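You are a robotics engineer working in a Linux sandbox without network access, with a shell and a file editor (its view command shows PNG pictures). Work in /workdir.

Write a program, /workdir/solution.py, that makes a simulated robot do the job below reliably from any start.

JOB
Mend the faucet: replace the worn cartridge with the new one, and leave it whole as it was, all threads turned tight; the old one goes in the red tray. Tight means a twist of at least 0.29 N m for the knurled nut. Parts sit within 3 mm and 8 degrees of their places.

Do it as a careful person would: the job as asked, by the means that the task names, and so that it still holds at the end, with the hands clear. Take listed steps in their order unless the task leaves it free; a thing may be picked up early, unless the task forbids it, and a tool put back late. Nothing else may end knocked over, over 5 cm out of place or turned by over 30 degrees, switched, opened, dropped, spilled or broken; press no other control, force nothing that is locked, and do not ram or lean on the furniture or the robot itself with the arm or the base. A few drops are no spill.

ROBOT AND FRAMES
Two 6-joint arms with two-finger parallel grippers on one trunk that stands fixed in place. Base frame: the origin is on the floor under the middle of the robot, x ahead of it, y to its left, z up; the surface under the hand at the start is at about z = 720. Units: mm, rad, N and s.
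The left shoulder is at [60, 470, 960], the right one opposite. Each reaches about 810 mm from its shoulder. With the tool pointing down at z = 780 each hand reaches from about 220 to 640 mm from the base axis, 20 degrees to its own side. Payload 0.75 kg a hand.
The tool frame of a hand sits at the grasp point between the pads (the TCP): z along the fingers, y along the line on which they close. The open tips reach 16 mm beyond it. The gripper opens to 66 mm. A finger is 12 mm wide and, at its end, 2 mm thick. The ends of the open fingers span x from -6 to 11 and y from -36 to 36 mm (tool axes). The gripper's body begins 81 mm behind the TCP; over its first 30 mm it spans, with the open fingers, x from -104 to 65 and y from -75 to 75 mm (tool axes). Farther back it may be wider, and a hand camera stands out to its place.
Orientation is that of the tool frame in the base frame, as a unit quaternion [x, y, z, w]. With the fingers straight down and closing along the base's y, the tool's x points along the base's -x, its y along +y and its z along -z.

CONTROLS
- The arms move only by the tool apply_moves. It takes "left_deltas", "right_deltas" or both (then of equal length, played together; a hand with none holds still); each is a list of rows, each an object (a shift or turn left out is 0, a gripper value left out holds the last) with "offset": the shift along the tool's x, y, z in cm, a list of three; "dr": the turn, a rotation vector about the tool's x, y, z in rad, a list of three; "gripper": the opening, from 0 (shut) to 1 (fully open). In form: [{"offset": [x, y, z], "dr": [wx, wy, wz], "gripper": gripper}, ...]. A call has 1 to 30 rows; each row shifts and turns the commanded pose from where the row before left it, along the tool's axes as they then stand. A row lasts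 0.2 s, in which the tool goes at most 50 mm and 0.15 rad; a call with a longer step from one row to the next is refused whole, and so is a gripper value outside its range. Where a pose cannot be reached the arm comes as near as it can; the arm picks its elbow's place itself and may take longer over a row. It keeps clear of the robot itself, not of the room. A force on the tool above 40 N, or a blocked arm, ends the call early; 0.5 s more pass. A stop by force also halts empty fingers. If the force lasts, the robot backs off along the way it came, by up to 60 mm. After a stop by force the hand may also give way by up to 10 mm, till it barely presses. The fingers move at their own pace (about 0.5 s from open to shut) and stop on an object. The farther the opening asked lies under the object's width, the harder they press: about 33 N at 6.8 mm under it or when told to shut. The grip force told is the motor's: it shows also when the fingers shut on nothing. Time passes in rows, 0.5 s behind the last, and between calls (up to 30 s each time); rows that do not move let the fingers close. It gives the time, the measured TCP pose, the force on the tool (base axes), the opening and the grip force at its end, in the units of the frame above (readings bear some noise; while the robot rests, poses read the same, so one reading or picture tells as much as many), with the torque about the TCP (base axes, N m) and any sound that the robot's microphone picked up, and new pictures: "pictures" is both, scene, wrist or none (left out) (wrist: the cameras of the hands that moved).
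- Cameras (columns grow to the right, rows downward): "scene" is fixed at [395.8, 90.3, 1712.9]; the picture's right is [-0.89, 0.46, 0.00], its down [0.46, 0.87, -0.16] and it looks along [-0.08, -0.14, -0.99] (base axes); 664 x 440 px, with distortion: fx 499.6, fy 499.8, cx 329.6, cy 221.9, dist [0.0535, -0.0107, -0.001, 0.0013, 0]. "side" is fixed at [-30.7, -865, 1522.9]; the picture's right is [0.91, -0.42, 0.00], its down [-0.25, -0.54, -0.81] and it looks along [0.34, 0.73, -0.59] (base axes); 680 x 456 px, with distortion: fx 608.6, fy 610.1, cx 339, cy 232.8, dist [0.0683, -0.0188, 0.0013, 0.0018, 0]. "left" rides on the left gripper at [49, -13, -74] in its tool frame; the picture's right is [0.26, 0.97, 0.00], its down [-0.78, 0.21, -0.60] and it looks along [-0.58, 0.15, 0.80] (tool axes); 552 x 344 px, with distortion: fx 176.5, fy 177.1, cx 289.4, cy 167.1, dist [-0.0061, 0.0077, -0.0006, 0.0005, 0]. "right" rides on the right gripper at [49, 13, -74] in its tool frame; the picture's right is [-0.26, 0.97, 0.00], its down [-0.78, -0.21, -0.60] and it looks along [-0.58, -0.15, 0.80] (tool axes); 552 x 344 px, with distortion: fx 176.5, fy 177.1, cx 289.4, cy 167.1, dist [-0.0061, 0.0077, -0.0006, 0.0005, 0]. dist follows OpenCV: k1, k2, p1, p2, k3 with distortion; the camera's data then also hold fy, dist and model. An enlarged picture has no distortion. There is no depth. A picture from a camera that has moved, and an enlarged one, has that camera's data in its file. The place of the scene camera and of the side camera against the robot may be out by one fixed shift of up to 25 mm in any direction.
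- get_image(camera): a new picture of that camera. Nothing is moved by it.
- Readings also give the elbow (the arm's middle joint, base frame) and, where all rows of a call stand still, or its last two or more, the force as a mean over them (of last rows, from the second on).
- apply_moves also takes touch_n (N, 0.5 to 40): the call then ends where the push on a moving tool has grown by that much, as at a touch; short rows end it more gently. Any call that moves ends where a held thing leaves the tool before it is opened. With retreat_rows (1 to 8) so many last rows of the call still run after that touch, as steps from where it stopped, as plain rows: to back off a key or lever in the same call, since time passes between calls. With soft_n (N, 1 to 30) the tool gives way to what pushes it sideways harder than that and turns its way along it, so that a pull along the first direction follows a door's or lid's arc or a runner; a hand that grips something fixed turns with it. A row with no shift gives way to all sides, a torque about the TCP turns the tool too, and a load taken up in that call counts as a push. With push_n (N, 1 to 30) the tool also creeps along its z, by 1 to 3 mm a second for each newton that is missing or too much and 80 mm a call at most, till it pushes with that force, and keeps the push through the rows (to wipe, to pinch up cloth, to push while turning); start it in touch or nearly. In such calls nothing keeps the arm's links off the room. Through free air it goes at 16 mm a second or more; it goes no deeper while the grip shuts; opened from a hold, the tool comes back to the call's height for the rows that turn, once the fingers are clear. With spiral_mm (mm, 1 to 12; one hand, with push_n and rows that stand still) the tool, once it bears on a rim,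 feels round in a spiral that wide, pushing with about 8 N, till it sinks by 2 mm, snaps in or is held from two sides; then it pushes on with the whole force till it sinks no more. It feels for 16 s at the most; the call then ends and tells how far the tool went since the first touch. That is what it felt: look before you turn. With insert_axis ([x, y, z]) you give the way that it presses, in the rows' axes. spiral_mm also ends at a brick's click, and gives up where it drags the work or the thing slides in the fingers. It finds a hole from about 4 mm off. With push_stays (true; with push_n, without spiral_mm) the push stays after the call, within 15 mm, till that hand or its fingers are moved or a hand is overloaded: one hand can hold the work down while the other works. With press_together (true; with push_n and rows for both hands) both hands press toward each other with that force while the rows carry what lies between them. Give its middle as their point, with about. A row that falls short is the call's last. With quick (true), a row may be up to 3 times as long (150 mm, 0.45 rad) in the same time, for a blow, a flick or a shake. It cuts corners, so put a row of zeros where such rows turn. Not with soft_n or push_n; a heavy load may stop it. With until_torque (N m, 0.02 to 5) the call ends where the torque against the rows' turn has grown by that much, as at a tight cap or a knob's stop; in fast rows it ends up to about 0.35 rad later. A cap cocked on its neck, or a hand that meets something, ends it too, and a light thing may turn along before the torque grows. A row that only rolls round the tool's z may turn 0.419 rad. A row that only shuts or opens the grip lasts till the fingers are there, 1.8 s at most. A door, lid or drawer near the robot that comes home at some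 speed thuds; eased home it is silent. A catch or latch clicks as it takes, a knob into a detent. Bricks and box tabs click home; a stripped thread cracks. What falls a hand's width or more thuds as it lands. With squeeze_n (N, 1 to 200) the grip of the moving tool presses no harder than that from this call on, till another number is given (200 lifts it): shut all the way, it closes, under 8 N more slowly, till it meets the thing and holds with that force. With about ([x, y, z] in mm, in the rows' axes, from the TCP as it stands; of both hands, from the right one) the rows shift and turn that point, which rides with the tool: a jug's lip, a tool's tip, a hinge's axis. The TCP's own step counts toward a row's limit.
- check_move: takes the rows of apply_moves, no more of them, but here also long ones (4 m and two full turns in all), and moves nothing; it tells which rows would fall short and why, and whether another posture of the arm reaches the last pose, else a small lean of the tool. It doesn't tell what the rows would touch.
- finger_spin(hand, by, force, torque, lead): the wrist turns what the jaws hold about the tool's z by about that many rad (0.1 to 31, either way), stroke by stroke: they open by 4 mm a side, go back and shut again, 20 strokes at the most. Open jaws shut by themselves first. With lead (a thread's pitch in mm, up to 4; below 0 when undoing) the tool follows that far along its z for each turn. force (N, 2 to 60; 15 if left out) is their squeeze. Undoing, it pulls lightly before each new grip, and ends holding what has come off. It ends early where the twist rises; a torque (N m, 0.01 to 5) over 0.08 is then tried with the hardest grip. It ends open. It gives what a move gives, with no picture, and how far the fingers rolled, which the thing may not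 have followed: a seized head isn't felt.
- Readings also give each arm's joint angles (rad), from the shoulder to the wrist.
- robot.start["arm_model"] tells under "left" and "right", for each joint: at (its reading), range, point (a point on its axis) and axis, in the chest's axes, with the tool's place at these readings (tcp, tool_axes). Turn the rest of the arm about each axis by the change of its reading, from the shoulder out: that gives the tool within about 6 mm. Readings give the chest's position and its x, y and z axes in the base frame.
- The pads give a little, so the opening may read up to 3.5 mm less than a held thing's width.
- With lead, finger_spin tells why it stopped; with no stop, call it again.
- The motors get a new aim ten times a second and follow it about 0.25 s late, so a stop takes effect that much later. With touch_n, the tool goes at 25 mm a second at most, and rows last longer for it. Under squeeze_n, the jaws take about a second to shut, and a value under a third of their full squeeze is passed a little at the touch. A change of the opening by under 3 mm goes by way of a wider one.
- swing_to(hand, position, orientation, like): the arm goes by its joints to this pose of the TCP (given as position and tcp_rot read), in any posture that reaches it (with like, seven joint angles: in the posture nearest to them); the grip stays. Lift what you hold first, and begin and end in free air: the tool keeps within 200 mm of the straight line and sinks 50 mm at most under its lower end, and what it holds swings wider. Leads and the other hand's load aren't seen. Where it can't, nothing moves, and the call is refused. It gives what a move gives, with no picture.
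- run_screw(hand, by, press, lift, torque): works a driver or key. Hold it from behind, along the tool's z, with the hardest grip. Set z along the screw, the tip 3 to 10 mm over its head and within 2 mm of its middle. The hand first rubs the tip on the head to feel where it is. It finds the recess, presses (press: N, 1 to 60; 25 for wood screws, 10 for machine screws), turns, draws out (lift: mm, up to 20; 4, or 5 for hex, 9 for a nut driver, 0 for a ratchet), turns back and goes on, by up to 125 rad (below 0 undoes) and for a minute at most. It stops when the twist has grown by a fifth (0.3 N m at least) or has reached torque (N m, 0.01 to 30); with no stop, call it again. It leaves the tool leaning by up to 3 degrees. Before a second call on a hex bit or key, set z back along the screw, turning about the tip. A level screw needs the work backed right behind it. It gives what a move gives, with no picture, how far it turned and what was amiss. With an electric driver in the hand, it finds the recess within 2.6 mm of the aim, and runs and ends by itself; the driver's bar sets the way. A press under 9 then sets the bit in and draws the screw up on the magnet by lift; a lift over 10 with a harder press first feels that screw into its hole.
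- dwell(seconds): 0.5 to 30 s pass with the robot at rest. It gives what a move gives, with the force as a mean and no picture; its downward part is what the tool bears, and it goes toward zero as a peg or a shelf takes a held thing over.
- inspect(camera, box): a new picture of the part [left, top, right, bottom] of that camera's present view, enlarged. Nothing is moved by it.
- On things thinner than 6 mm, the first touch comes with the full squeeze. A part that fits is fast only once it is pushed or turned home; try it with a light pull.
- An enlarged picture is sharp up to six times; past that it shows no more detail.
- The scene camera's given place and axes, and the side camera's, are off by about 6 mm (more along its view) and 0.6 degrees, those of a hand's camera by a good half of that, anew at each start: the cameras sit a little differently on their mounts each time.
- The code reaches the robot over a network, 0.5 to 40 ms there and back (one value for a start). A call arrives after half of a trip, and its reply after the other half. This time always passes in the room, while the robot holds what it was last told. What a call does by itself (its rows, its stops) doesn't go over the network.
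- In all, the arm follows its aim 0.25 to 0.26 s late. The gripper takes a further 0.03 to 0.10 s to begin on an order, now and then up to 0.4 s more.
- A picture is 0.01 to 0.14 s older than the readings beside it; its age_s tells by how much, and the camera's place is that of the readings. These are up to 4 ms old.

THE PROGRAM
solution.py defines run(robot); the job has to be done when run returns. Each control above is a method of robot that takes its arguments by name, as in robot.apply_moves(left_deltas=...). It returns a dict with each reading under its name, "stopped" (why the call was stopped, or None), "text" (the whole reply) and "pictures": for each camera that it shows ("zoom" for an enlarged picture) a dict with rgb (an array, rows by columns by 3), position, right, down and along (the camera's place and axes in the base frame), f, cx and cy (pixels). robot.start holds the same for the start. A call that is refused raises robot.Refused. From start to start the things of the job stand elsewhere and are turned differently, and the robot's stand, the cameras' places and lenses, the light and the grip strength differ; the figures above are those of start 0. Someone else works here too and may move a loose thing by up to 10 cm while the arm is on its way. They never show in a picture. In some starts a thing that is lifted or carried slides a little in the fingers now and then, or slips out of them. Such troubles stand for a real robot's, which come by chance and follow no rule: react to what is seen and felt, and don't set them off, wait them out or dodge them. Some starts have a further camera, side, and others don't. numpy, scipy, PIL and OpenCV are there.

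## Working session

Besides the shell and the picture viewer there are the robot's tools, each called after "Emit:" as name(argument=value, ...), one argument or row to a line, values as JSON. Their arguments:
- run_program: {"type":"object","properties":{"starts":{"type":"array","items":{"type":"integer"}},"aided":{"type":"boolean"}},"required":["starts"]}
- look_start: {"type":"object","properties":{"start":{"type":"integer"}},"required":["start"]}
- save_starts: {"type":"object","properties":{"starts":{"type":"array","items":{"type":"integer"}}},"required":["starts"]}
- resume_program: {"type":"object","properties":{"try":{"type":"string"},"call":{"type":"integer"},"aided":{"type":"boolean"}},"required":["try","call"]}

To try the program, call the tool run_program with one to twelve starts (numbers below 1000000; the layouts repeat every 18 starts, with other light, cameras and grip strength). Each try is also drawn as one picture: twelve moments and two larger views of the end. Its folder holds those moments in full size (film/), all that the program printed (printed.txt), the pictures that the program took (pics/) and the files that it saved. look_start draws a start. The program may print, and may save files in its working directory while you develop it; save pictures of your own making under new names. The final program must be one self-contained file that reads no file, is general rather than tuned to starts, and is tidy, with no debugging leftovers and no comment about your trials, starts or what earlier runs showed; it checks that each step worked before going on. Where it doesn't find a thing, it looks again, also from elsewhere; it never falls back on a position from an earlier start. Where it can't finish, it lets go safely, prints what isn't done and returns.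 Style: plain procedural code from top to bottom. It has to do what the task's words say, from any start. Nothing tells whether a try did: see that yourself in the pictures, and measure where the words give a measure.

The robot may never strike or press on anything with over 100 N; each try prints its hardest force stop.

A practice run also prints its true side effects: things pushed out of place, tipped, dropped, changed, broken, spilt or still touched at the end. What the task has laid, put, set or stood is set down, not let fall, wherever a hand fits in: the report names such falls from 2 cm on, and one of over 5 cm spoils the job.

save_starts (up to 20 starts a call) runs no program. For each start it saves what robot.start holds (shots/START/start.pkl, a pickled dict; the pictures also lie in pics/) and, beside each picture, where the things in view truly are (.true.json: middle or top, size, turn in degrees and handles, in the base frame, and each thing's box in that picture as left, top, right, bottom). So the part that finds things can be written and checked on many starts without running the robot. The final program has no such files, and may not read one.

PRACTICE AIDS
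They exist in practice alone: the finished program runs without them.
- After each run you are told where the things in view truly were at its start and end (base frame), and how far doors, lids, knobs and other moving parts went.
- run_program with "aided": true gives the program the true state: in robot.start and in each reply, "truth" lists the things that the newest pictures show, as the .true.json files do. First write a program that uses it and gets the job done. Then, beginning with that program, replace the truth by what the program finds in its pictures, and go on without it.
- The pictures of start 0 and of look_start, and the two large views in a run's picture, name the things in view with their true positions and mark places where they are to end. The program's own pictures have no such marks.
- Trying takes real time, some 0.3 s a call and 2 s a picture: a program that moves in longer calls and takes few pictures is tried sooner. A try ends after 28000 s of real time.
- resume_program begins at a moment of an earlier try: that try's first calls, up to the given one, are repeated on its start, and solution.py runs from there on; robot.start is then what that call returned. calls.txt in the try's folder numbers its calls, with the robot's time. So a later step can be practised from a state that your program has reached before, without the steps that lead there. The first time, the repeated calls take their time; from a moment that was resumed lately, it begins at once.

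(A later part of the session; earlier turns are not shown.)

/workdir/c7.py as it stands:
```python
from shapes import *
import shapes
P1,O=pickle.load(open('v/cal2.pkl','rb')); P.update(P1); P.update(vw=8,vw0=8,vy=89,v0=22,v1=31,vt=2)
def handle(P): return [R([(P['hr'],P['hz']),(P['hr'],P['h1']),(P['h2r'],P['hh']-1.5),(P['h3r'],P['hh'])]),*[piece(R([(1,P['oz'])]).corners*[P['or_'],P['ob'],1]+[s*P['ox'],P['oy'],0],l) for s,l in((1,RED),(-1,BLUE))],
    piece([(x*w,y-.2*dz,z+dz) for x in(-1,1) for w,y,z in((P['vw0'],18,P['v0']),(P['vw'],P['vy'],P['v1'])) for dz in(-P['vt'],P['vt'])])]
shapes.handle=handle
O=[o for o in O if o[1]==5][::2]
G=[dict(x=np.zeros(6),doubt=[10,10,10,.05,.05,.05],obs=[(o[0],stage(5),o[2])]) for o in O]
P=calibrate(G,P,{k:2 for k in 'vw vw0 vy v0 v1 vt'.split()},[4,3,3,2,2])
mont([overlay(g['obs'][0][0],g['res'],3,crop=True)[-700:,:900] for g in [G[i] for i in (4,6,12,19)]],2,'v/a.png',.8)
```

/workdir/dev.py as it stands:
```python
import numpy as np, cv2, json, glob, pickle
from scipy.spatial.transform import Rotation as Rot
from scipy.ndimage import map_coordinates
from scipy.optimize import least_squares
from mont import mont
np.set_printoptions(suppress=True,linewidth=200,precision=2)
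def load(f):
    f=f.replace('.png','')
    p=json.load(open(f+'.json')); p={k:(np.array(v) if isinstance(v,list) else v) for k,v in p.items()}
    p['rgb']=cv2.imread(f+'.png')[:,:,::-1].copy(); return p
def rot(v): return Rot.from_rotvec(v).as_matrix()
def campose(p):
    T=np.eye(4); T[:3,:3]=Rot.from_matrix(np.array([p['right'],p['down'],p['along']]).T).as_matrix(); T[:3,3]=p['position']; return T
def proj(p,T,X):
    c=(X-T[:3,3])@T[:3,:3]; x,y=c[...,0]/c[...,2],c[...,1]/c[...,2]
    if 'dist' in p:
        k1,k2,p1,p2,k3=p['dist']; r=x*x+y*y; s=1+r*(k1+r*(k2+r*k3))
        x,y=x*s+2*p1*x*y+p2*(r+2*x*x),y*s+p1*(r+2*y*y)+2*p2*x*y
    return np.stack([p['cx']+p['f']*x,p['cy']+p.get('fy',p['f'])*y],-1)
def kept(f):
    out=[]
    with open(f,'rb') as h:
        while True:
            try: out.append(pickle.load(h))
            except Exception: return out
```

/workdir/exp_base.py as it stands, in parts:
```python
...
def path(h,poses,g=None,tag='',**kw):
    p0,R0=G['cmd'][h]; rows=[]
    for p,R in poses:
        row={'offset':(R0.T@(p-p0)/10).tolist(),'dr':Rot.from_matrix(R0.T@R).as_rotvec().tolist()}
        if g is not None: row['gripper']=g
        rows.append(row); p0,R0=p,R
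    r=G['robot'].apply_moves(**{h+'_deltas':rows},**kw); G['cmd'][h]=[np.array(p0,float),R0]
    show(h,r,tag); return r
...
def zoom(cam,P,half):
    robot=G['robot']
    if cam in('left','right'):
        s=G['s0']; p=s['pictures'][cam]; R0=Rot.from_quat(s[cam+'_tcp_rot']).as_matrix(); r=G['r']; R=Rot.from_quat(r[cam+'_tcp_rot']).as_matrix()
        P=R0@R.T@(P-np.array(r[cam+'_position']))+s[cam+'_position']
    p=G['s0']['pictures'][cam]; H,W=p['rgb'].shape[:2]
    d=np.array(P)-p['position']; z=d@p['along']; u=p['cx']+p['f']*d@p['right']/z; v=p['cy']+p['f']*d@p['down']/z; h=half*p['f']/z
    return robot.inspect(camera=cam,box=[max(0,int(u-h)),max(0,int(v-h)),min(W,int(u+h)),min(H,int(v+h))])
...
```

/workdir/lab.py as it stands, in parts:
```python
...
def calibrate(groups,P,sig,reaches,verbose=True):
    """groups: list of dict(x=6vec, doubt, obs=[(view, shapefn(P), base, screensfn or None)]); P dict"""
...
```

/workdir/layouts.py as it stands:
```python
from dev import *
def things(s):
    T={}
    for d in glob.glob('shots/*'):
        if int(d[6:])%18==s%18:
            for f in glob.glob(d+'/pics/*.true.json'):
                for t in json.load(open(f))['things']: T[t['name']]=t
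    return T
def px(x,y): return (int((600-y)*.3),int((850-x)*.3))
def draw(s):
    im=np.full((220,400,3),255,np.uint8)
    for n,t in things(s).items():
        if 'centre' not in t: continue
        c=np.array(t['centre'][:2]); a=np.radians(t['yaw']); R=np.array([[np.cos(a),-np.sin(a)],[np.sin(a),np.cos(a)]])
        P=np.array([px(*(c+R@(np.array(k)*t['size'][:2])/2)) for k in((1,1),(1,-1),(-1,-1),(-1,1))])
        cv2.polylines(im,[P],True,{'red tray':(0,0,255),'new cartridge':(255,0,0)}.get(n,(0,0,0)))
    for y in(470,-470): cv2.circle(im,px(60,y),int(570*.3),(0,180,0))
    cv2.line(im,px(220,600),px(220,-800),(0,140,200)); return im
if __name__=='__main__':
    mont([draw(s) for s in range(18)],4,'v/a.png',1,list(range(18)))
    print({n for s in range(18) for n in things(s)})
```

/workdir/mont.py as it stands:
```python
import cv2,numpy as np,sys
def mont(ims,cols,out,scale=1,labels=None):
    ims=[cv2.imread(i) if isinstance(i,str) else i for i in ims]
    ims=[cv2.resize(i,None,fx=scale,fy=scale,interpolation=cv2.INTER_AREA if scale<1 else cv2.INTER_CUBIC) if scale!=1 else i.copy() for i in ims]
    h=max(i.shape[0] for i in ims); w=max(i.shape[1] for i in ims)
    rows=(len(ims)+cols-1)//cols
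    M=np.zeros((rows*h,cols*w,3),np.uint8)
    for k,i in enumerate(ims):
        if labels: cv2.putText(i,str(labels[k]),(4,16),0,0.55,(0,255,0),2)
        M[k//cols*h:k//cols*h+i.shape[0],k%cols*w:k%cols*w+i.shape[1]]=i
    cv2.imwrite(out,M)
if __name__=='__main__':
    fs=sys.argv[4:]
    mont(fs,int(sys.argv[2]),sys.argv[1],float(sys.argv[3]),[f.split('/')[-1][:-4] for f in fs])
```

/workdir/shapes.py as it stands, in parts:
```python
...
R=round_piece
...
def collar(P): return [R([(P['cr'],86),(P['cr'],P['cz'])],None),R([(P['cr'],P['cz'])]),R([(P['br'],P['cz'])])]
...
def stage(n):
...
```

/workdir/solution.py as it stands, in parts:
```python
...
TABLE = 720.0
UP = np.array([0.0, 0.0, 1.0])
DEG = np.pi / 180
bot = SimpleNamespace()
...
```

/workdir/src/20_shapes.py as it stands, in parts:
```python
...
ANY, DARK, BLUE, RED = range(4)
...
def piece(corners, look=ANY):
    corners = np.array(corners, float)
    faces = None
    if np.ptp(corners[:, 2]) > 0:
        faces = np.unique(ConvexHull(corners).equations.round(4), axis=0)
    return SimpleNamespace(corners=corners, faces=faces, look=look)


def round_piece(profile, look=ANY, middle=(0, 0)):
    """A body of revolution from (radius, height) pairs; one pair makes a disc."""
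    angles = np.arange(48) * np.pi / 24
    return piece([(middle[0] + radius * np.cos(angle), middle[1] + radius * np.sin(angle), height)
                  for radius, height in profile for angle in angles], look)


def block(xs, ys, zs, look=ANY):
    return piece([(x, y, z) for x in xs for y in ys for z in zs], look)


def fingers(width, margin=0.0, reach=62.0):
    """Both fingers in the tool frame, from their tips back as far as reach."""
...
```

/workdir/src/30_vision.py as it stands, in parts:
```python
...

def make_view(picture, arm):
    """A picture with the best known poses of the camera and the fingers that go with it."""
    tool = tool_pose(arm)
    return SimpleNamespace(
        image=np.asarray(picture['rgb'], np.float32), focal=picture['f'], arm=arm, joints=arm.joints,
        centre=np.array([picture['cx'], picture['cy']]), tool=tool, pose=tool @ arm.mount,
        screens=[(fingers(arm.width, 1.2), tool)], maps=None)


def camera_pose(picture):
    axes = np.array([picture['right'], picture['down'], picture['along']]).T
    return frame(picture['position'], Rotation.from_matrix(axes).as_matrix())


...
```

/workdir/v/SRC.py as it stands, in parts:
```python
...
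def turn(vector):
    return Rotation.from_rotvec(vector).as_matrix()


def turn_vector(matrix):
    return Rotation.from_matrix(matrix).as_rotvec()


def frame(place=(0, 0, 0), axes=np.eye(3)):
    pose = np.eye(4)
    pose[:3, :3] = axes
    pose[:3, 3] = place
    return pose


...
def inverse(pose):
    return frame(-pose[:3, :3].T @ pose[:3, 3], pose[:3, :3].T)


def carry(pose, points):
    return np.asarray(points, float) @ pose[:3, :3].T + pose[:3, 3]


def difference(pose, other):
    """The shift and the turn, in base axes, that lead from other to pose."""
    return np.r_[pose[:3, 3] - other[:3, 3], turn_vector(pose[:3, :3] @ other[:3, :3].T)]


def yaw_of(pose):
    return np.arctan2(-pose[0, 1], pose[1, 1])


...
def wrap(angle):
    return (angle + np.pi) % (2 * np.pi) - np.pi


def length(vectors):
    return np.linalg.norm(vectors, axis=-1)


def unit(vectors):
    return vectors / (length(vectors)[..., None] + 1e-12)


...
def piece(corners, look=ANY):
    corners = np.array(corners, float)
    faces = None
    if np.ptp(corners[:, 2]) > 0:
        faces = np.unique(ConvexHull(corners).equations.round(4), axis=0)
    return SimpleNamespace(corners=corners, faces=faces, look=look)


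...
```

View /workdir/v/a.png

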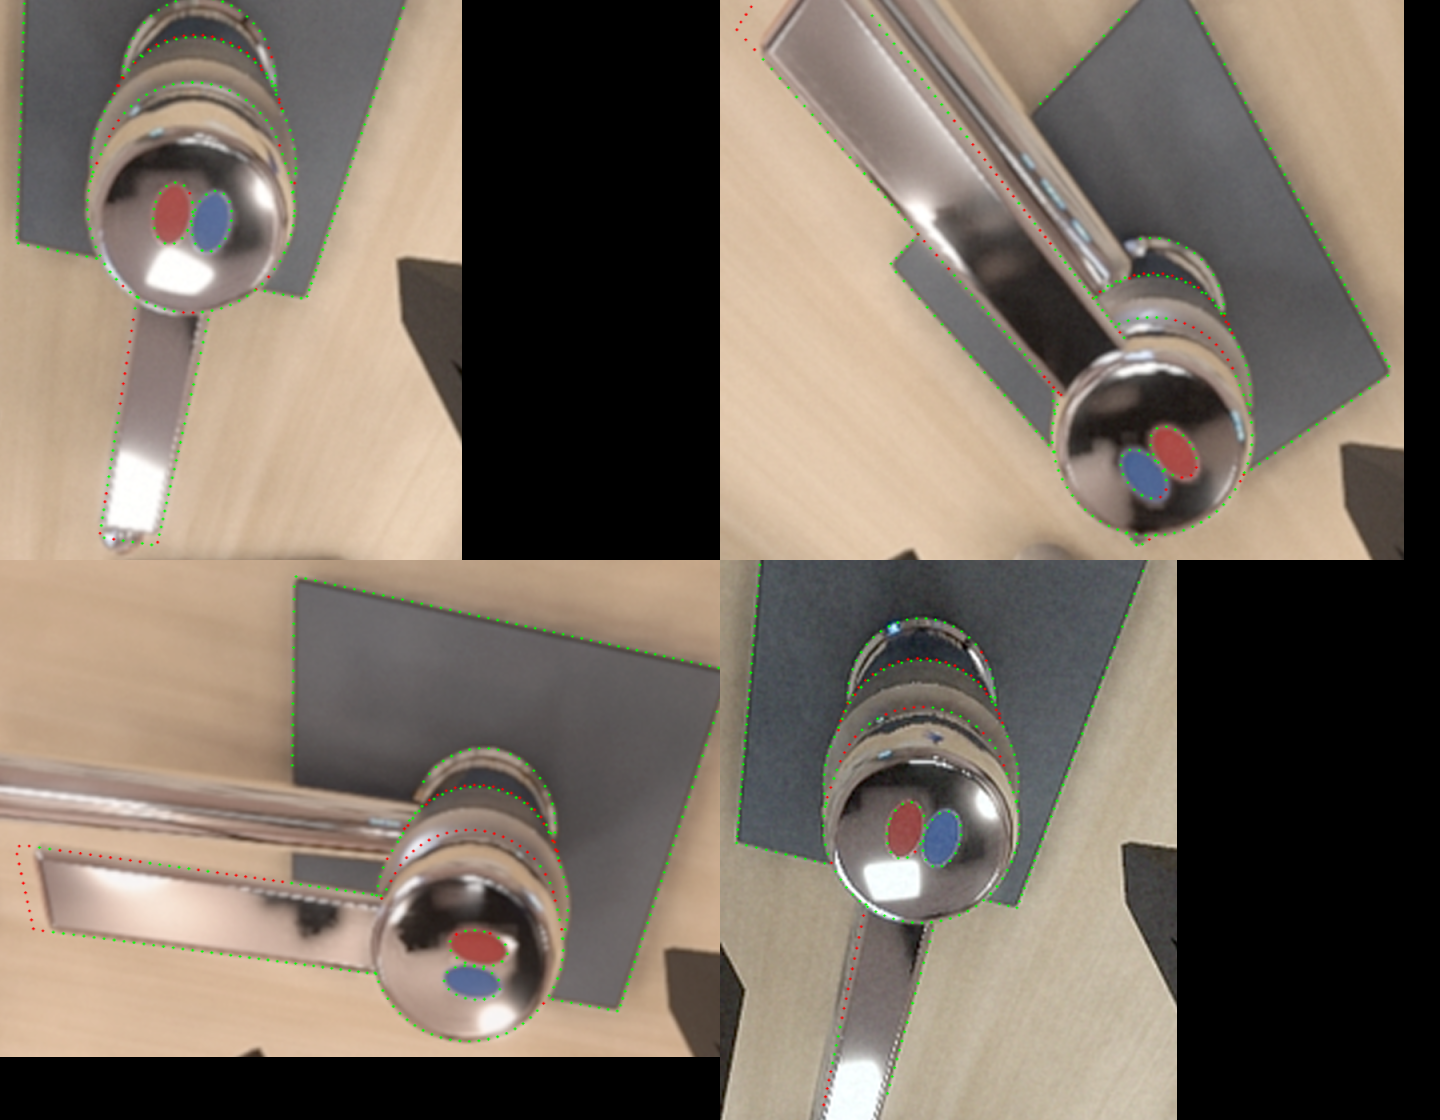

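```bash
cd /workdir && sed -i "s/vw=8,vw0=8,vy=89,v0=22,v1=31,vt=2/vw=8,vw0=8,vy=84,v0=22,v1=32,vt=2/" c7.py && python3 c7.py; grep -h "handle" runs/006_start0/printed.txt runs/014_start0/printed.txt | cut -c1-120 | uniq | head -30
```

```text
4 0.808 | 3 0.824 | 3 0.827 | 2 0.83 | 2 0.832 | 
 vw=8.05(0.06), vw0=8.55(0.05), vy=85.06(0.14), v0=21.37(0.17), v1=30.34(0.21), vt=0.71(0.18)
   T faucet handle [445.0, -52.0, 862.0] [111.0, 44.0, 35.0] -90.0 3 [842.0, 882.0]
   T faucet handle [446.0, -52.0, 862.0] [111.0, 44.0, 35.0] -90.0 3 [842.0, 882.0]
   T faucet handle [444.0, -53.0, 911.0] [111.0, 44.0, 35.0] -90.0 4 [890.0, 932.0]
   T faucet handle [489.0, -206.0, 737.0] [111.0, 44.0, 35.0] -91.0 0 [720.0, 755.0]
   T faucet handle [490.0, -206.0, 737.0] -90.0 1 [720.0, 755.0]
   T faucet handle [446.0, -60.0, 905.0] -90.0 1 [887.0, 924.0]
   T faucet handle [450.0, -56.0, 892.0] -90.0 2 [873.0, 912.0]
   T faucet handle [451.0, -60.0, 891.0] -90.0 3 [871.0, 911.0]
   T faucet handle [409.0, -61.0, 758.0] 119.0 100 [727.0, 788.0]
   T faucet handle [413.0, -62.0, 752.0] 112.0 89 [721.0, 782.0]
```

```bash
cd /workdir && cat > c8.py <<'E'
from shapes import *
import shapes
P1,O=pickle.load(open('v/cal2.pkl','rb')); P.update(P1); P.update(vw=8.05,vw0=8.5,vy=85,v0=21.4,v1=30.3,vt=1,ty=0,tx=0)
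def handle(P):
    s=[R([(P['hr'],P['hz']),(P['hr'],P['h1']),(P['h2r'],P['hh']-1.5),(P['h3r'],P['hh'])]),*[piece(R([(1,P['oz'])]).corners*[P['or_'],P['ob'],1]+[s*P['ox'],P['oy'],0],l) for s,l in((1,RED),(-1,BLUE))],
    piece([(x*w,y-.2*dz,z+dz) for x in(-1,1) for w,y,z in((P['vw0'],18,P['v0']),(P['vw'],P['vy'],P['v1'])) for dz in(-P['vt'],P['vt'])])]
    s[0]=piece(carry(frame([0,P['ty'],0],turn([P['tx']*DEG,0,0])),s[0].corners)); return s
shapes.handle=handle
O=[o for o in O if o[1]==5]
G=[dict(x=np.zeros(6),doubt=[10,10,10,.05,.05,.05],obs=[(o[0],stage(5),o[2])]) for o in O]
P=calibrate(G,P,{k:3 for k in 'ty tx hr hz h1 hh oy oz'.split()},[5,4,3,3,2,2])
E
python3 c8.py; python3 - <<'E'
import sys; sys.path.insert(0,'/workdir')
from dev import *
import os
print([os.path.basename(f) for f in sorted(glob.glob('/workdir/runs/002_start8/pics/*zoom.png'))],[os.path.basename(f) for f in sorted(glob.glob('/workdir/runs/003_start0/pics/*zoom.png'))])
for d in('006','014'):
  for f in sorted(glob.glob(f'/workdir/runs/{d}_start0/pics/*zoom.json')):
    j=json.load(open(f))
    if j['position'][2]>1400: print(f[-30:],j['position'][2],j['f'])
E
```

```text
5 0.819 | 4 0.828 | 3 0.835 | 3 0.837 | 2 0.839 | 2 0.841 | 
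 ty=0.65(0.05), tx=0.55(0.16), hr=21.33(0.02), hz=-0.45(0.17), h1=21.87(0.17), hh=26.40(0.06), oy=-1.98(0.04), oz=28.89(0.07)
['001_zoom.png', '002_zoom.png', '003_zoom.png', '004_zoom.png', '005_zoom.png', '006_zoom.png', '007_zoom.png', '008_zoom.png', '009_zoom.png', '010_zoom.png', '011_zoom.png', '012_zoom.png', '013_zoom.png'] ['041_zoom.png']
/006_start0/pics/007_zoom.json 1522.9 5792.0
/006_start0/pics/008_zoom.json 1712.9 4322.6
/006_start0/pics/016_zoom.json 1522.9 5792.0
/006_start0/pics/017_zoom.json 1712.9 4322.6
/006_start0/pics/021_zoom.json 1522.9 5792.0
/006_start0/pics/022_zoom.json 1712.9 4322.6
/006_start0/pics/027_zoom.json 1522.9 5792.0
/006_start0/pics/028_zoom.json 1712.9 4322.6
/006_start0/pics/050_zoom.json 1522.9 5792.0
/006_start0/pics/051_zoom.json 1712.9 4315.9
/006_start0/pics/058_zoom.json 1522.9 5792.0
/006_start0/pics/059_zoom.json 1712.9 4405.6
/006_start0/pics/063_zoom.json 1522.9 5792.0
/006_start0/pics/064_zoom.json 1712.9 4315.9
/014_start0/pics/473_zoom.json 1522.9 5792.0
/014_start0/pics/478_zoom.json 1522.9 5792.0
/014_start0/pics/496_zoom.json 1522.9 5792.0
/014_start0/pics/501_zoom.json 1522.9 5792.0
```

```bash
cd /workdir && python3 mont.py v/a.png 3 0.75 runs/006_start0/pics/0{07,21,27,50,63}_zoom.png runs/014_start0/pics/496_zoom.png
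```

```text
(no output)
```

View /workdir/v/a.png

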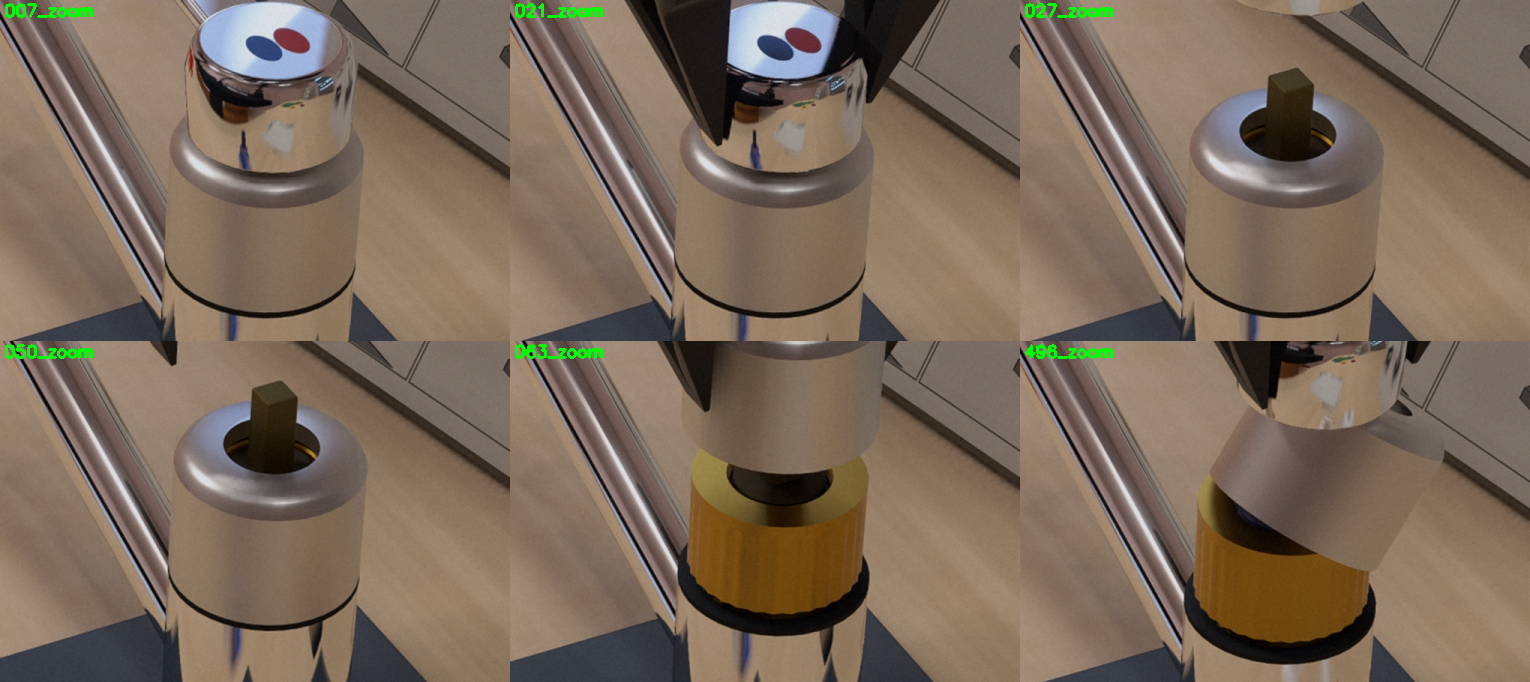

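```bash
cd /workdir && cat c5.py; python3 mont.py v/a.png 3 0.9 runs/007_start0/pics/087_zoom.png runs/009_start0/pics/{179,211,252,231}_zoom.png runs/010_start0/pics/{280,295}_zoom.png runs/014_start0/pics/{474,497}_zoom.png
```

```text
from shapes import *
from layouts import things
P,O=pickle.load(open('v/cal2.pkl','rb')); sh=stage(5)(P)
ex=lambda x:frame(x[:3],turn(x[3:]))
for s in(0,1,5,9,11,16):
    F=things(s)['dome cover']['centre']; F=upright([F[0],F[1],720]); D=[]
    for o in O:
        if len(o)>3 and o[3]==s:
            v=o[0]; r=refine(v,sh,o[2],o[2],[10,10,10,.05,.05,.05])
            if r.quality>.6: D.append((v,inverse(v.pose)@r.pose,np.linalg.cholesky(np.linalg.inv(np.linalg.inv(r.certainty+1e-6*np.eye(6))+np.diag([.01]*3+[1e-6]*3))).T,len(r.hits)))
    a=D[0][0].arm
    def sag(q,x):
        J=chain(a,q)[1]; return np.array([0,-J[2,1]/500*x[12],-J[2,2]/300*x[13],0,0,0])
    def res(x): return np.array([difference(frame(x[14:17],turn(x[17:20]))@chain(a,v.joints+x[:6]+sag(v.joints,x))[0]@ex(x[6:12])@a.mount@C,F) for v,C,W,n in D])
    for sg,sb in((1e-6,1e-3),(.02,1e-3),(.02,1)):
        sc=np.r_[[.05]*6,[3]*3,[.02]*3,sg,sg,[2*sb]*3,[.005*sb]*3]
        r=least_squares(lambda x:np.r_[np.concatenate([d[2]@e for d,e in zip(D,res(x*sc))]),x],np.zeros(20)); x=r.x*sc
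        print(s,round(r.cost),x[:6]/DEG,x[6:9],x[9:12]/DEG,x[12:14]/DEG,x[14:17],x[17:]/DEG,(res(x)[:12]*[1,1,1,57,57,57]).std(0))
    if s in(0,1):
      for d,e in zip(D,res(x)): print('   ',d[3],e[:3],e[3:]/DEG)
```

View /workdir/v/a.png

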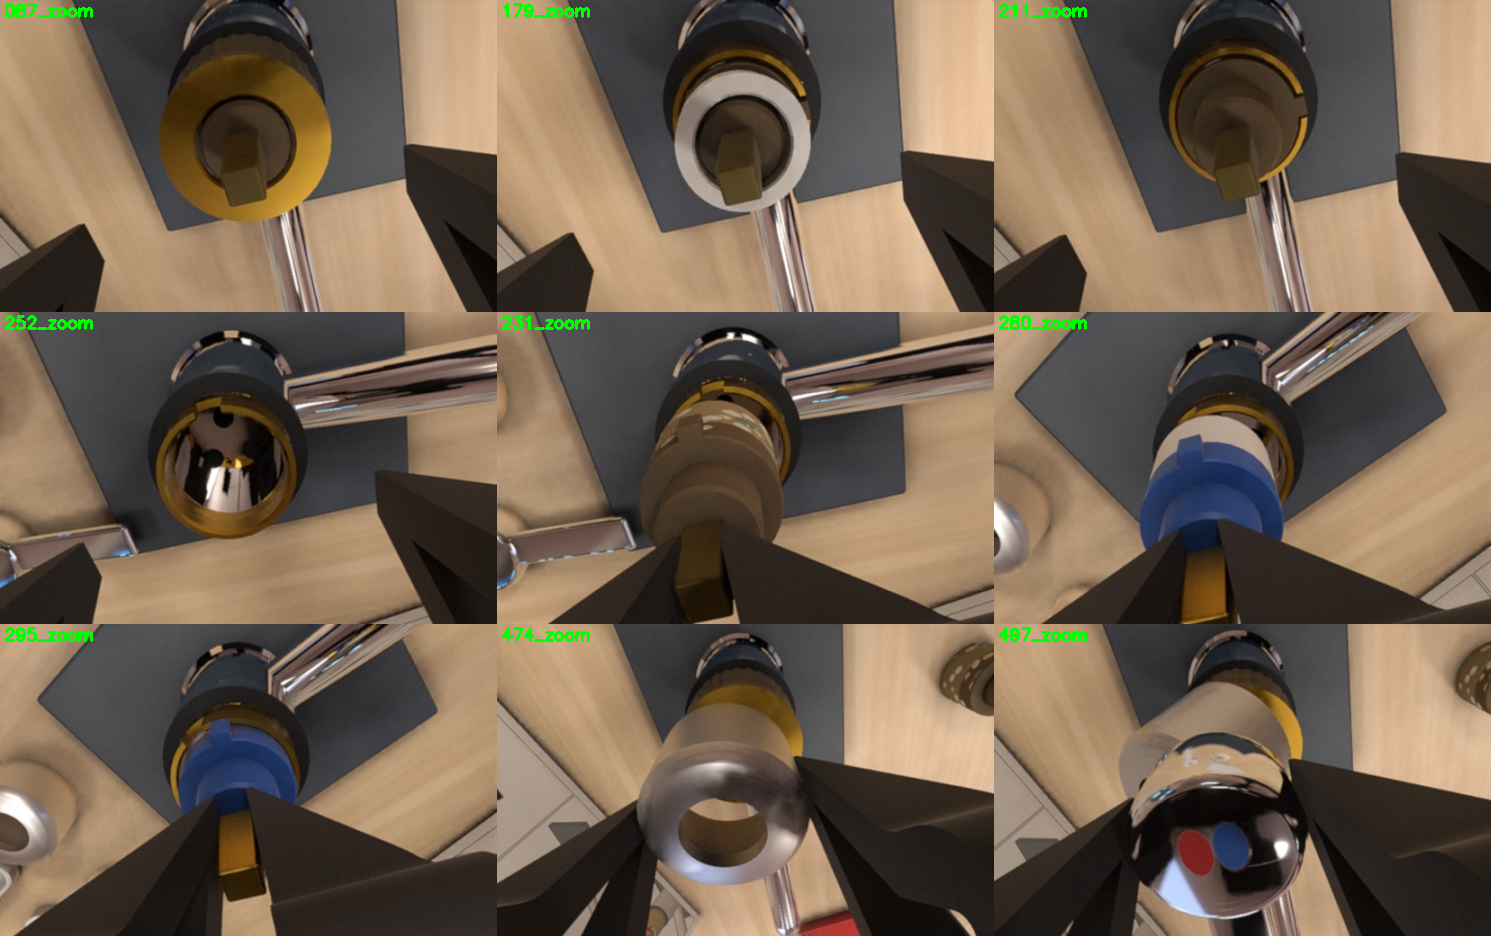

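```bash
cd /workdir && mkdir -p old && cp -r src old/src1 && cat > src/10_arm.py <<'E'
# -------------------------------------------------------------------- arms
# The joints are soft and have friction. A joint's lag is its reading minus its aim; it
# only follows the aim once the lag has reached one end of its play.

JOINTS = [0, 1, 3, 4, 5, 6]
SHOULDER_STIFFNESS = 110e3
CRUISE = TABLE + 202


def make_arm(name):
    model = bot.reply['arm_model'][name]
    chest = np.array(bot.reply['chest position'], float)
    tool = frame(chest + model['tcp'], Rotation.from_matrix(np.array(model['tool_axes']).T).as_matrix())
    points = np.array(model['point'], float)[JOINTS] + chest
    axes = unit(np.array(model['axis'], float)[JOINTS])
    points[5], axes[5] = tool[:3, 3], tool[:3, 2] * np.sign(axes[5] @ tool[:3, 2])
    return SimpleNamespace(
        name=name, side=1 if name == 'left' else -1, points=points, axes=axes, tool=tool,
        zero=np.array(model['at'])[JOINTS], roll_limit=model['range'][6][1], shoulder=points[1],
        span=length(points[2] - points[1]) + length(points[4] - points[2]),
        wrist=carry(inverse(tool), points[4]), offsets=np.zeros(6), fix=np.eye(4), part=None)


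def chain(arm, joints):
    """The tool's pose at these joint angles by the maker's model, and its Jacobian."""
    pose, axes, points = np.eye(4), [], []
    for axis, point, step in zip(arm.axes, arm.points, turn(arm.axes * (joints - arm.zero)[:, None])):
        axes.append(pose[:3, :3] @ axis)
        points.append(carry(pose, point))
        pose = pose @ frame(point - step @ point, step)
    pose = pose @ arm.tool
    return pose, np.c_[np.cross(axes, pose[:3, 3] - np.array(points)), axes].T


def heading(arm, place):
    return np.arctan2(place[1] - arm.shoulder[1], place[0] - arm.shoulder[0])


def solve(arm, pose, joints=None):
    """The model's joint angles for a tool pose, with the elbow up."""
    if joints is None:
        out = heading(arm, carry(pose, arm.wrist))
        joints = np.array([out, 0.6, 1.3, 0.0, 1.2, wrap(out - yaw_of(pose))])
    for _ in range(60):
        now, jacobian = chain(arm, joints)
        step = np.linalg.lstsq(jacobian, difference(pose, now), rcond=None)[0]
        joints = joints + step / max(1.0, np.abs(step).max() / 0.25)
        if np.abs(step).max() < 1e-5:
            break
    return joints


def tool_pose(arm, joints=None):
    """Where the fingers truly are at these joint readings."""
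    return chain(arm, (arm.joints if joints is None else joints) + arm.offsets)[0] @ arm.fix


def joints_for(arm, pose, near=None):
    return solve(arm, pose @ inverse(arm.fix), None if near is None else near + arm.offsets) - arm.offsets


def slack(arm, pose):
    """How far the arm is from being stretched at this pose."""
    return arm.span - length(carry(pose @ inverse(arm.fix), arm.wrist) - arm.shoulder)


def eased(arm, pose, least=20.0):
    """The pose, leant outward as far as it takes to leave the arm some slack."""
    axis = unit(np.cross(pose[:3, 3] - arm.shoulder, UP))
    for _ in range(200):
        if slack(arm, pose) >= least:
            return pose
        pose = frame(pose[:3, 3], turn(axis * 0.25 * DEG) @ pose[:3, :3])
    raise RuntimeError(f'the {arm.name} arm does not reach that far')


def play(arm):
    """The lags at which the joints follow their aims forward and back."""
    out = length((arm.read[:3, 3] - arm.shoulder)[:2])
    return np.array([-1, 2, 2, -2, -2.5, -2]) / 1000, np.array([1, 2 + 0.07 * out, 11, 2, 2.5, 2]) / 1000


def lag_for(arm, lag, step, least):
    """The lag at which the joints that are to make this step have overcome their friction."""
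    forward, back = play(arm)
    return np.where(step > least, np.minimum(lag, forward), np.where(step < -least, np.maximum(lag, back), lag))


def strain(arm):
    """How hard the tool pulls upward; below zero, how hard it presses down."""
    lag = arm.joints - arm.aim
    excess = (lag - np.clip(lag, *play(arm)))[1]
    return excess * SHOULDER_STIFFNESS / length((arm.read[:3, 3] - arm.shoulder)[:2])


def take_readings(reply):
    bot.reply = reply
    for arm in bot.arms:
        arm.read = frame(reply[arm.name + '_position'],
                         Rotation.from_quat(reply[arm.name + '_tcp_rot']).as_matrix())
        arm.joints = solve(arm, arm.read, np.array(reply[arm.name + '_joint angles'])[JOINTS])
        arm.width = reply[arm.name + '_width']


def send(arm, aims, opening=None, **options):
    """Lead the arm's aim through a list of joint angles; tell why it stopped, if it did."""
    path = [arm.aim]
    for aim in aims:
        change = np.abs(aim - path[-1])
        step = difference(chain(arm, aim)[0], chain(arm, path[-1])[0])
        count = int(max(length(step[:3]) / 45, length(step[3:]) / (0.135 if change[:5].any() else 0.3))) + 1
        path += list(np.linspace(path[-1], aim, count + 1)[1:])
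    for first in range(0, len(path) - 1, 30):
        poses = [chain(arm, aim)[0] for aim in path[first:first + 31]]
        steps = [inverse(before) @ after for before, after in zip(poses, poses[1:])]
        rows = [{'offset': (step[:3, 3] / 10).round(6).tolist(), 'dr': turn_vector(step[:3, :3]).round(7).tolist()}
                for step in steps]
        if opening is not None:
            rows[0]['gripper'] = float(np.clip(opening / 66, 0, 1))
        before = (arm.joints, arm.aim)  #DBG
        take_readings(bot.robot.apply_moves(**{arm.name + '_deltas': rows}, **options))
        arm.aim = arm.joints if 'now the measured one' in bot.reply['text'] else path[first + len(rows)]
        trace(arm, rows, opening, options, before)  #DBG
        if bot.reply['stopped']:
            return bot.reply['stopped']
    return None


def swing(arm, pose):
    """Go to a pose by the joints, whatever the posture."""
    joints = joints_for(arm, pose)
    pose = chain(arm, joints)[0]
    take_readings(bot.robot.swing_to(
        hand=arm.name, position=pose[:3, 3].tolist(), like=np.insert(joints, 2, 0.0).tolist(),
        orientation=Rotation.from_matrix(pose[:3, :3]).as_quat().tolist()))
    arm.aim = joints


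def set_fingers(arm, opening):
    send(arm, [arm.aim], opening)


def relax(arm):
    """Stop pressing and pulling."""
    send(arm, [arm.joints - np.mean(play(arm), axis=0)])


def roll(arm, angle, step=0.25, **options):
    count = int(abs(angle) / step) + 1
    return send(arm, [arm.aim + np.eye(6)[5] * angle * (row + 1) / count for row in range(count)], **options)


def recall_aim(arm, moved):
    """The aim cannot be read. In free air it follows from the way the joints last moved."""
    forward, back = play(arm)
    lag = np.clip(arm.joints - arm.aim, forward, back)
    arm.aim = arm.joints - np.where(moved > 0.0015, forward, np.where(moved < -0.0015, back, lag))


def travel(arm, pose, pace=32.0, opening=None):
    """Move the tool along a straight line through free air."""
    start, origin = arm.joints, tool_pose(arm)
    change = joints_for(arm, pose) - start
    way = pose[:3, 3] - origin[:3, 3]
    angle = abs(change[0] - change[5]) + abs(change[3]) + abs(change[[1, 2, 4]].sum())
    count = int(max(length(way) / pace, angle / 0.11, abs(change[2]) / 0.1)) + 3
    least = min(slack(arm, origin), slack(arm, pose)) - 0.5
    shares = np.cumsum(np.r_[0.5, np.ones(count - 3), 0.6, 0.25])
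    joints, lag, aims = start, arm.joints - arm.aim, []
    for share in shares / shares[-1]:
        guess = start + share * change
        between = frame(origin[:3, 3] + share * way, tool_pose(arm, guess)[:3, :3])
        step = joints_for(arm, eased(arm, between, least), guess) - joints
        joints, lag = joints + step, lag_for(arm, lag, step, 0.0005)
        aims += [joints - lag] if aims else [start - lag, joints - lag]
    stopped = send(arm, aims, opening)
    if not stopped:
        recall_aim(arm, step)
    note('      travel', difference(pose, tool_pose(arm)) * [1, 1, 1, 57, 57, 57])  #DBG
    return not stopped


def nudge(arm, pose, rise):
    """One small step that changes the height by rise and steers the rest toward the pose."""
    now = tool_pose(arm)
    goal = frame(np.r_[pose[:2, 3], now[2, 3] + rise], pose[:3, :3])
    error = difference(goal, now)
    weights = 1 / np.array([0.3, 0.3, 0.3, 0.03, 0.03, 0.005])
    jacobian = chain(arm, arm.joints + arm.offsets)[1] * weights[:, None]
    wrists = [carry(each, arm.wrist) for each in (now, goal)]
    # The heavy joints rest while the wrist can make up for them.
    active = np.array([abs(heading(arm, wrists[1]) - heading(arm, wrists[0])) > 0.004, True,
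                       abs(slack(arm, goal) - slack(arm, now)) > 2.2, True, True, True])
    step = np.linalg.lstsq(jacobian * active, error * weights * [0.75, 0.75, 1, 0.75, 0.75, 0.75], rcond=None)[0]
    step /= max(1.0, np.abs(step).max() / 0.05)
    forward, back = play(arm)
    spare = np.array([0.008, 1.0, 0.2, 0.012, 0.015, 0.03])
    lag = lag_for(arm, np.clip(arm.joints - arm.aim, forward - spare, back + spare), step, 0.0005)
    start = arm.joints - lag
    note('      nudge', difference(pose, now) * [1, 1, 1, 57, 57, 57], 'rise', rise, 'step', (step * 1e3).round(1), 'strain', strain(arm))  #DBG
    bot.step = step  #DBG
    send(arm, [start, start + step / 2, start + step] if np.abs(step).max() > 0.015 else [start + step])


def settle(arm, pose, across=1.0, height=1.5, tries=12):
    """Nudge the tool to the pose in free air; tell whether it got there."""
    for _ in range(tries):
        error, before = difference(pose, tool_pose(arm)), arm.joints
        if length(error[:2]) < across and abs(error[2]) < height and length(error[3:]) < 0.016 + across / 150:
            note('      settled', error * [1, 1, 1, 57, 57, 57], _)  #DBG
            return True
        nudge(arm, pose, 0.8 * error[2] * (abs(error[2]) > 0.7 * height))
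        recall_aim(arm, arm.joints - before)
    note('      UNSETTLED', error * [1, 1, 1, 57, 57, 57])  #DBG
    return False


def creep(arm, pose, force, pace=3.0):
    """Go up or down to the pose in short steps; return what is left of the way when this force resists."""
    way = np.sign(pose[2, 3] - tool_pose(arm)[2, 3])
    for _ in range(70):
        left = way * (pose[2, 3] - tool_pose(arm)[2, 3])
        if left < 0.5 or way * strain(arm) > force:
            break
        nudge(arm, pose, way * min(pace, left + 0.5))
    note('      crept', difference(pose, tool_pose(arm)) * [1, 1, 1, 57, 57, 57], 'strain', strain(arm))  #DBG
    return left


E
cat > src/dbg.py <<'E'
import pickle, time, json, sys, traceback, os  #DBG
np.set_printoptions(suppress=True, linewidth=220, precision=2)  #DBG
LOG = open('log.txt', 'a', buffering=1) if 'runs' in os.getcwd() or 'workdir' not in os.getcwd() else sys.stdout  #DBG
def note(*a):  #DBG
    print(*[round(float(x), 2) if isinstance(x, (float, np.floating)) else '[' + ' '.join(f'{v:.1f}' if x.dtype.kind == 'f' else str(v) for v in x) + ']' if isinstance(x, np.ndarray) and x.ndim == 1 else x for x in a], file=LOG)  #DBG
def trace(arm, aims, opening, options, before):  #DBG
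    r = bot.reply; h = arm.name  #DBG
    note('        .', r['t'], h[0], len(aims), tool_pose(arm)[:3, 3].round(1), 'dq', (arm.joints - before[0]) * 1e3, 'lag', ((arm.joints - arm.aim) * 1e3).round().astype(int), 'F', np.round(r[h + '_contact_force']).astype(int), r[h + '_wrist_torque'][2], 'w', r[h + '_width'], r[h + '_grip_force'], options or '', ('HEARD ' + str(r['heard'])) if r.get('heard') else '', ('STOP ' + r['stopped']) if r['stopped'] else '', {k: v for k, v in r.items() if not k.startswith(('left_', 'right_', 'chest')) and k not in ('t', 'text', 'pictures', 'truth', 'stopped', 'heard')} or '')  #DBG
    keep('moves', r['t'], h, len(aims), before, arm.joints, arm.aim, r[h + '_contact_force'] + r[h + '_wrist_torque'], getattr(bot, 'step', None), [f.name for f in traceback.extract_stack()[-7:-2]]); bot.step = None  #DBG
def keep(name, *a):  #DBG
    if LOG is not sys.stdout:  #DBG
        with open(name + '.pkl', 'ab') as f: pickle.dump(a, f)  #DBG
def told(pose):  #DBG
    return np.r_[pose[:3, 3], pose[:2, 2] / DEG, yaw_of(pose) / DEG]  #DBG
def trace_view(view, reply):  #DBG
    bot.shots = view.number = getattr(bot, 'shots', 0) + 1; bot.truth = {t['name']: t for t in reply.get('truth') or []}  #DBG
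    keep('views', view.number, cv2.imencode('.png', view.image.astype(np.uint8))[1], {k: v for k, v in vars(view).items() if k not in ('image', 'arm')}, view.arm.name, view.arm.width, bot.truth, [f.name for f in traceback.extract_stack()[-6:-2]])  #DBG
def trace_fit(name, view, found, *args):  #DBG
    t = [t for n, t in getattr(bot, 'truth', {}).items() if name in n and 'centre' in t and 'leaf' not in n and (name != 'faucet' or 'handle' not in n)]  #DBG
    note('    see', view.number, name, 'q', found.quality, told(found.pose), *(('TRUE', t[0]['centre'], t[0]['yaw'], t[0]['tilt'], t[0]['foot_top_z']) if t else ()))  #DBG
    keep('fits', view.number, name, found, args)  #DBG
E
cat >> src/20_shapes.py <<'E'
def placed(shape, pose):
    return [piece(carry(pose, part.corners), part.look) for part in shape]


def tube(radius, bottom, top, bore):
    return [round_piece([(radius, bottom), (radius, top)]), round_piece([(radius, top)]), round_piece([(bore, top)])]


def faucet_shape():
    """Plate, flange, body, washer, spout and collar. The spout points along y, the notch against x."""
    return [block((-65, 65), (-75, 75), (4.4, 12.4), DARK), round_piece([(28, 17.1)]),
            round_piece([(24, 13), (24, 85)], None), round_piece([(24.85, 85.2), (24.85, 86)], DARK),
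            piece([(x, y, z + rise) for x in (-14, 14) for y, z in ((20, 55), (190, 85)) for rise in (-16, 16)], None),
            round_piece([(20, 86), (20, 100.4)], None), round_piece([(20, 100.4)]), round_piece([(18.35, 100.4)])]


def cartridge_shape():
    return [round_piece([(17.5, 0), (17.5, 35.2)]), round_piece([(17.5, 23.7)]), round_piece([(17.5, 35.2)]),
            round_piece([(12, 35.2), (12, 50.9)], None), round_piece([(12, 50.9)]),
            block((-4.3, 4.3), (-4.3, 4.3), (50, 76)), block((-20, -16), (-2.6, 2.6), (25.7, 35.2))]


def dome_shape():
    return [round_piece([(24.5, 0), (24.5, 34.6), (23.8, 36), (20, 38), (12.1, 39.7)]), round_piece([(12.1, 39.7)])]


def handle_shape():
    """Hub, lever and the two coloured dots."""
    dot = round_piece([(1, 28.8)]).corners * [3.77, 6.13, 1]
    return [round_piece([(21.3, 0), (21.3, 21.9), (20.25, 24.9), (19.3, 26.4)]),
            piece([(side * half, y, z + rise) for side in (-1, 1) for rise in (-0.8, 0.8)
                   for half, y, z in ((8.5, 17, 22.3), (8.05, 83.4, 34.7))]),
            piece(dot + [3.86, -3.5, 0], RED), piece(dot + [-3.86, -3.5, 0], BLUE)]


def make_part(name, shape, width, grip, top, seat, rim, facings=None, droop=0.0):
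    """grip, top: heights of the grasp point and of the gripped face's end above the part's foot.
    seat, rim: heights of its foot on the faucet when home and when it first meets its counterpart.
    facings: the yaws at which the fingers can hold it, if it is not round."""
    return SimpleNamespace(name=name, shape=shape, width=width, grip=grip, top=top, rim=rim, facings=facings,
                           seat=frame(UP * seat, turn([-droop, 0, 0])), pose=None)


def make_things():
    square = np.arange(4) * np.pi / 2
    bot.faucet = SimpleNamespace(name='faucet', shape=faucet_shape(), pose=None)
    bot.handle = make_part('handle', handle_shape(), 42.5, 21, 22, 127, 142, square[1::2], 3 * DEG)
    bot.dome = make_part('dome', dome_shape(), 48.5, 29, 35, 86, 118)
    bot.nut = make_part('nut', tube(22.5, 0.5, 27.8, 13.45), 44.5, 21, 28, 90, 100.4)
    bot.ring = make_part('ring', tube(17, 0, 11.8, 12.65), 34, 19, 12, 102, 117)
    bot.worn = make_part('worn cartridge', cartridge_shape(), 8.3, 72, 76, 66, 100.4, square)
    bot.new = make_part('new cartridge', cartridge_shape(), 8.3, 72, 76, 66, 100.4, square)
    bot.stack = [bot.worn, bot.ring, bot.nut, bot.dome, bot.handle]
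    bot.parts = bot.stack + [bot.new]


E
python3 - <<'E'
import re
p='/workdir/src/20_shapes.py'; t=open(p).read()
t=t.replace("    if np.ptp(corners[:, 2]) > 0:\n","    if np.linalg.matrix_rank(corners - corners[0], 1e-3) == 3:\n")
open(p,'w').write(t)
p='/workdir/src/30_vision.py'; t=open(p).read()
a=t.index('def make_view'); b=t.index('def camera_pose')
t=t[:a]+'''WIDE_BOX = (6, 0, 546, 280)
WORK_BOX = (110, 0, 470, 224)
FINGER_BOX = (130, 40, 450, 240)


def look(arm, box=WORK_BOX):
    """A new picture with the best known poses of the camera and of the fingers that block its sight."""
    reply = bot.robot.inspect(camera=arm.name, box=[int(side) for side in box])
    picture, tool = reply['pictures']['zoom'], tool_pose(arm)
    view = SimpleNamespace(
        image=np.asarray(picture['rgb'], np.float32), focal=picture['f'], arm=arm, joints=arm.joints,
        centre=np.array([picture['cx'], picture['cy']]), tool=tool, pose=tool @ arm.mount,
        screens=[(fingers(arm.width, 1.2), tool)], maps=None)
    view.given = camera_pose(picture); view.read = arm.read; trace_view(view, reply)  #DBG
    return view


def box_round(arm, place, radius):
    """The part of the hand camera's picture that holds a ball."""
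    lens = bot.robot.start['pictures'][arm.name]
    size = np.array(lens['rgb'].shape[1::-1])
    seen = carry(inverse(tool_pose(arm) @ arm.mount), place)
    middle = np.array([lens['cx'], lens['cy']]) + lens['f'] * seen[:2] / seen[2]
    half = size / size[1] * np.clip(lens['f'] * radius * length(seen) / seen[2] ** 2, 35, 150)
    middle = np.clip(middle, half, size - half)
    return np.r_[middle - half, middle + half]


'''+t[b:]
open(p,'w').write(t)
E
grep -n "^$" src/20_shapes.py | head -3; sed -n 28,42p src/20_shapes.py
```

```text
4:
7:
8:
def fingers(width, margin=0.0, reach=62.0):
    """Both fingers in the tool frame, from their tips back as far as reach."""
    shape = [piece([(3.0 + sign * (4.9 + margin + 0.195 * back), side * (width / 2 + out), 16.7 - back)
                    for back in (-margin, reach) for sign in (-1, 1)
                    for out in (-margin / 2, 1.7 + margin + 0.436 * back)], DARK) for side in (-1, 1)]
    return shape + [block((-20, 9 + margin + 0.2 * reach), (-90, 90), (15.7 - reach, 17.7 - reach), None)]


def placed(shape, pose):
    return [piece(carry(pose, part.corners), part.look) for part in shape]


def tube(radius, bottom, top, bore):
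    return [round_piece([(radius, bottom), (radius, top)]), round_piece([(radius, top)]), round_piece([(bore, top)])]
```

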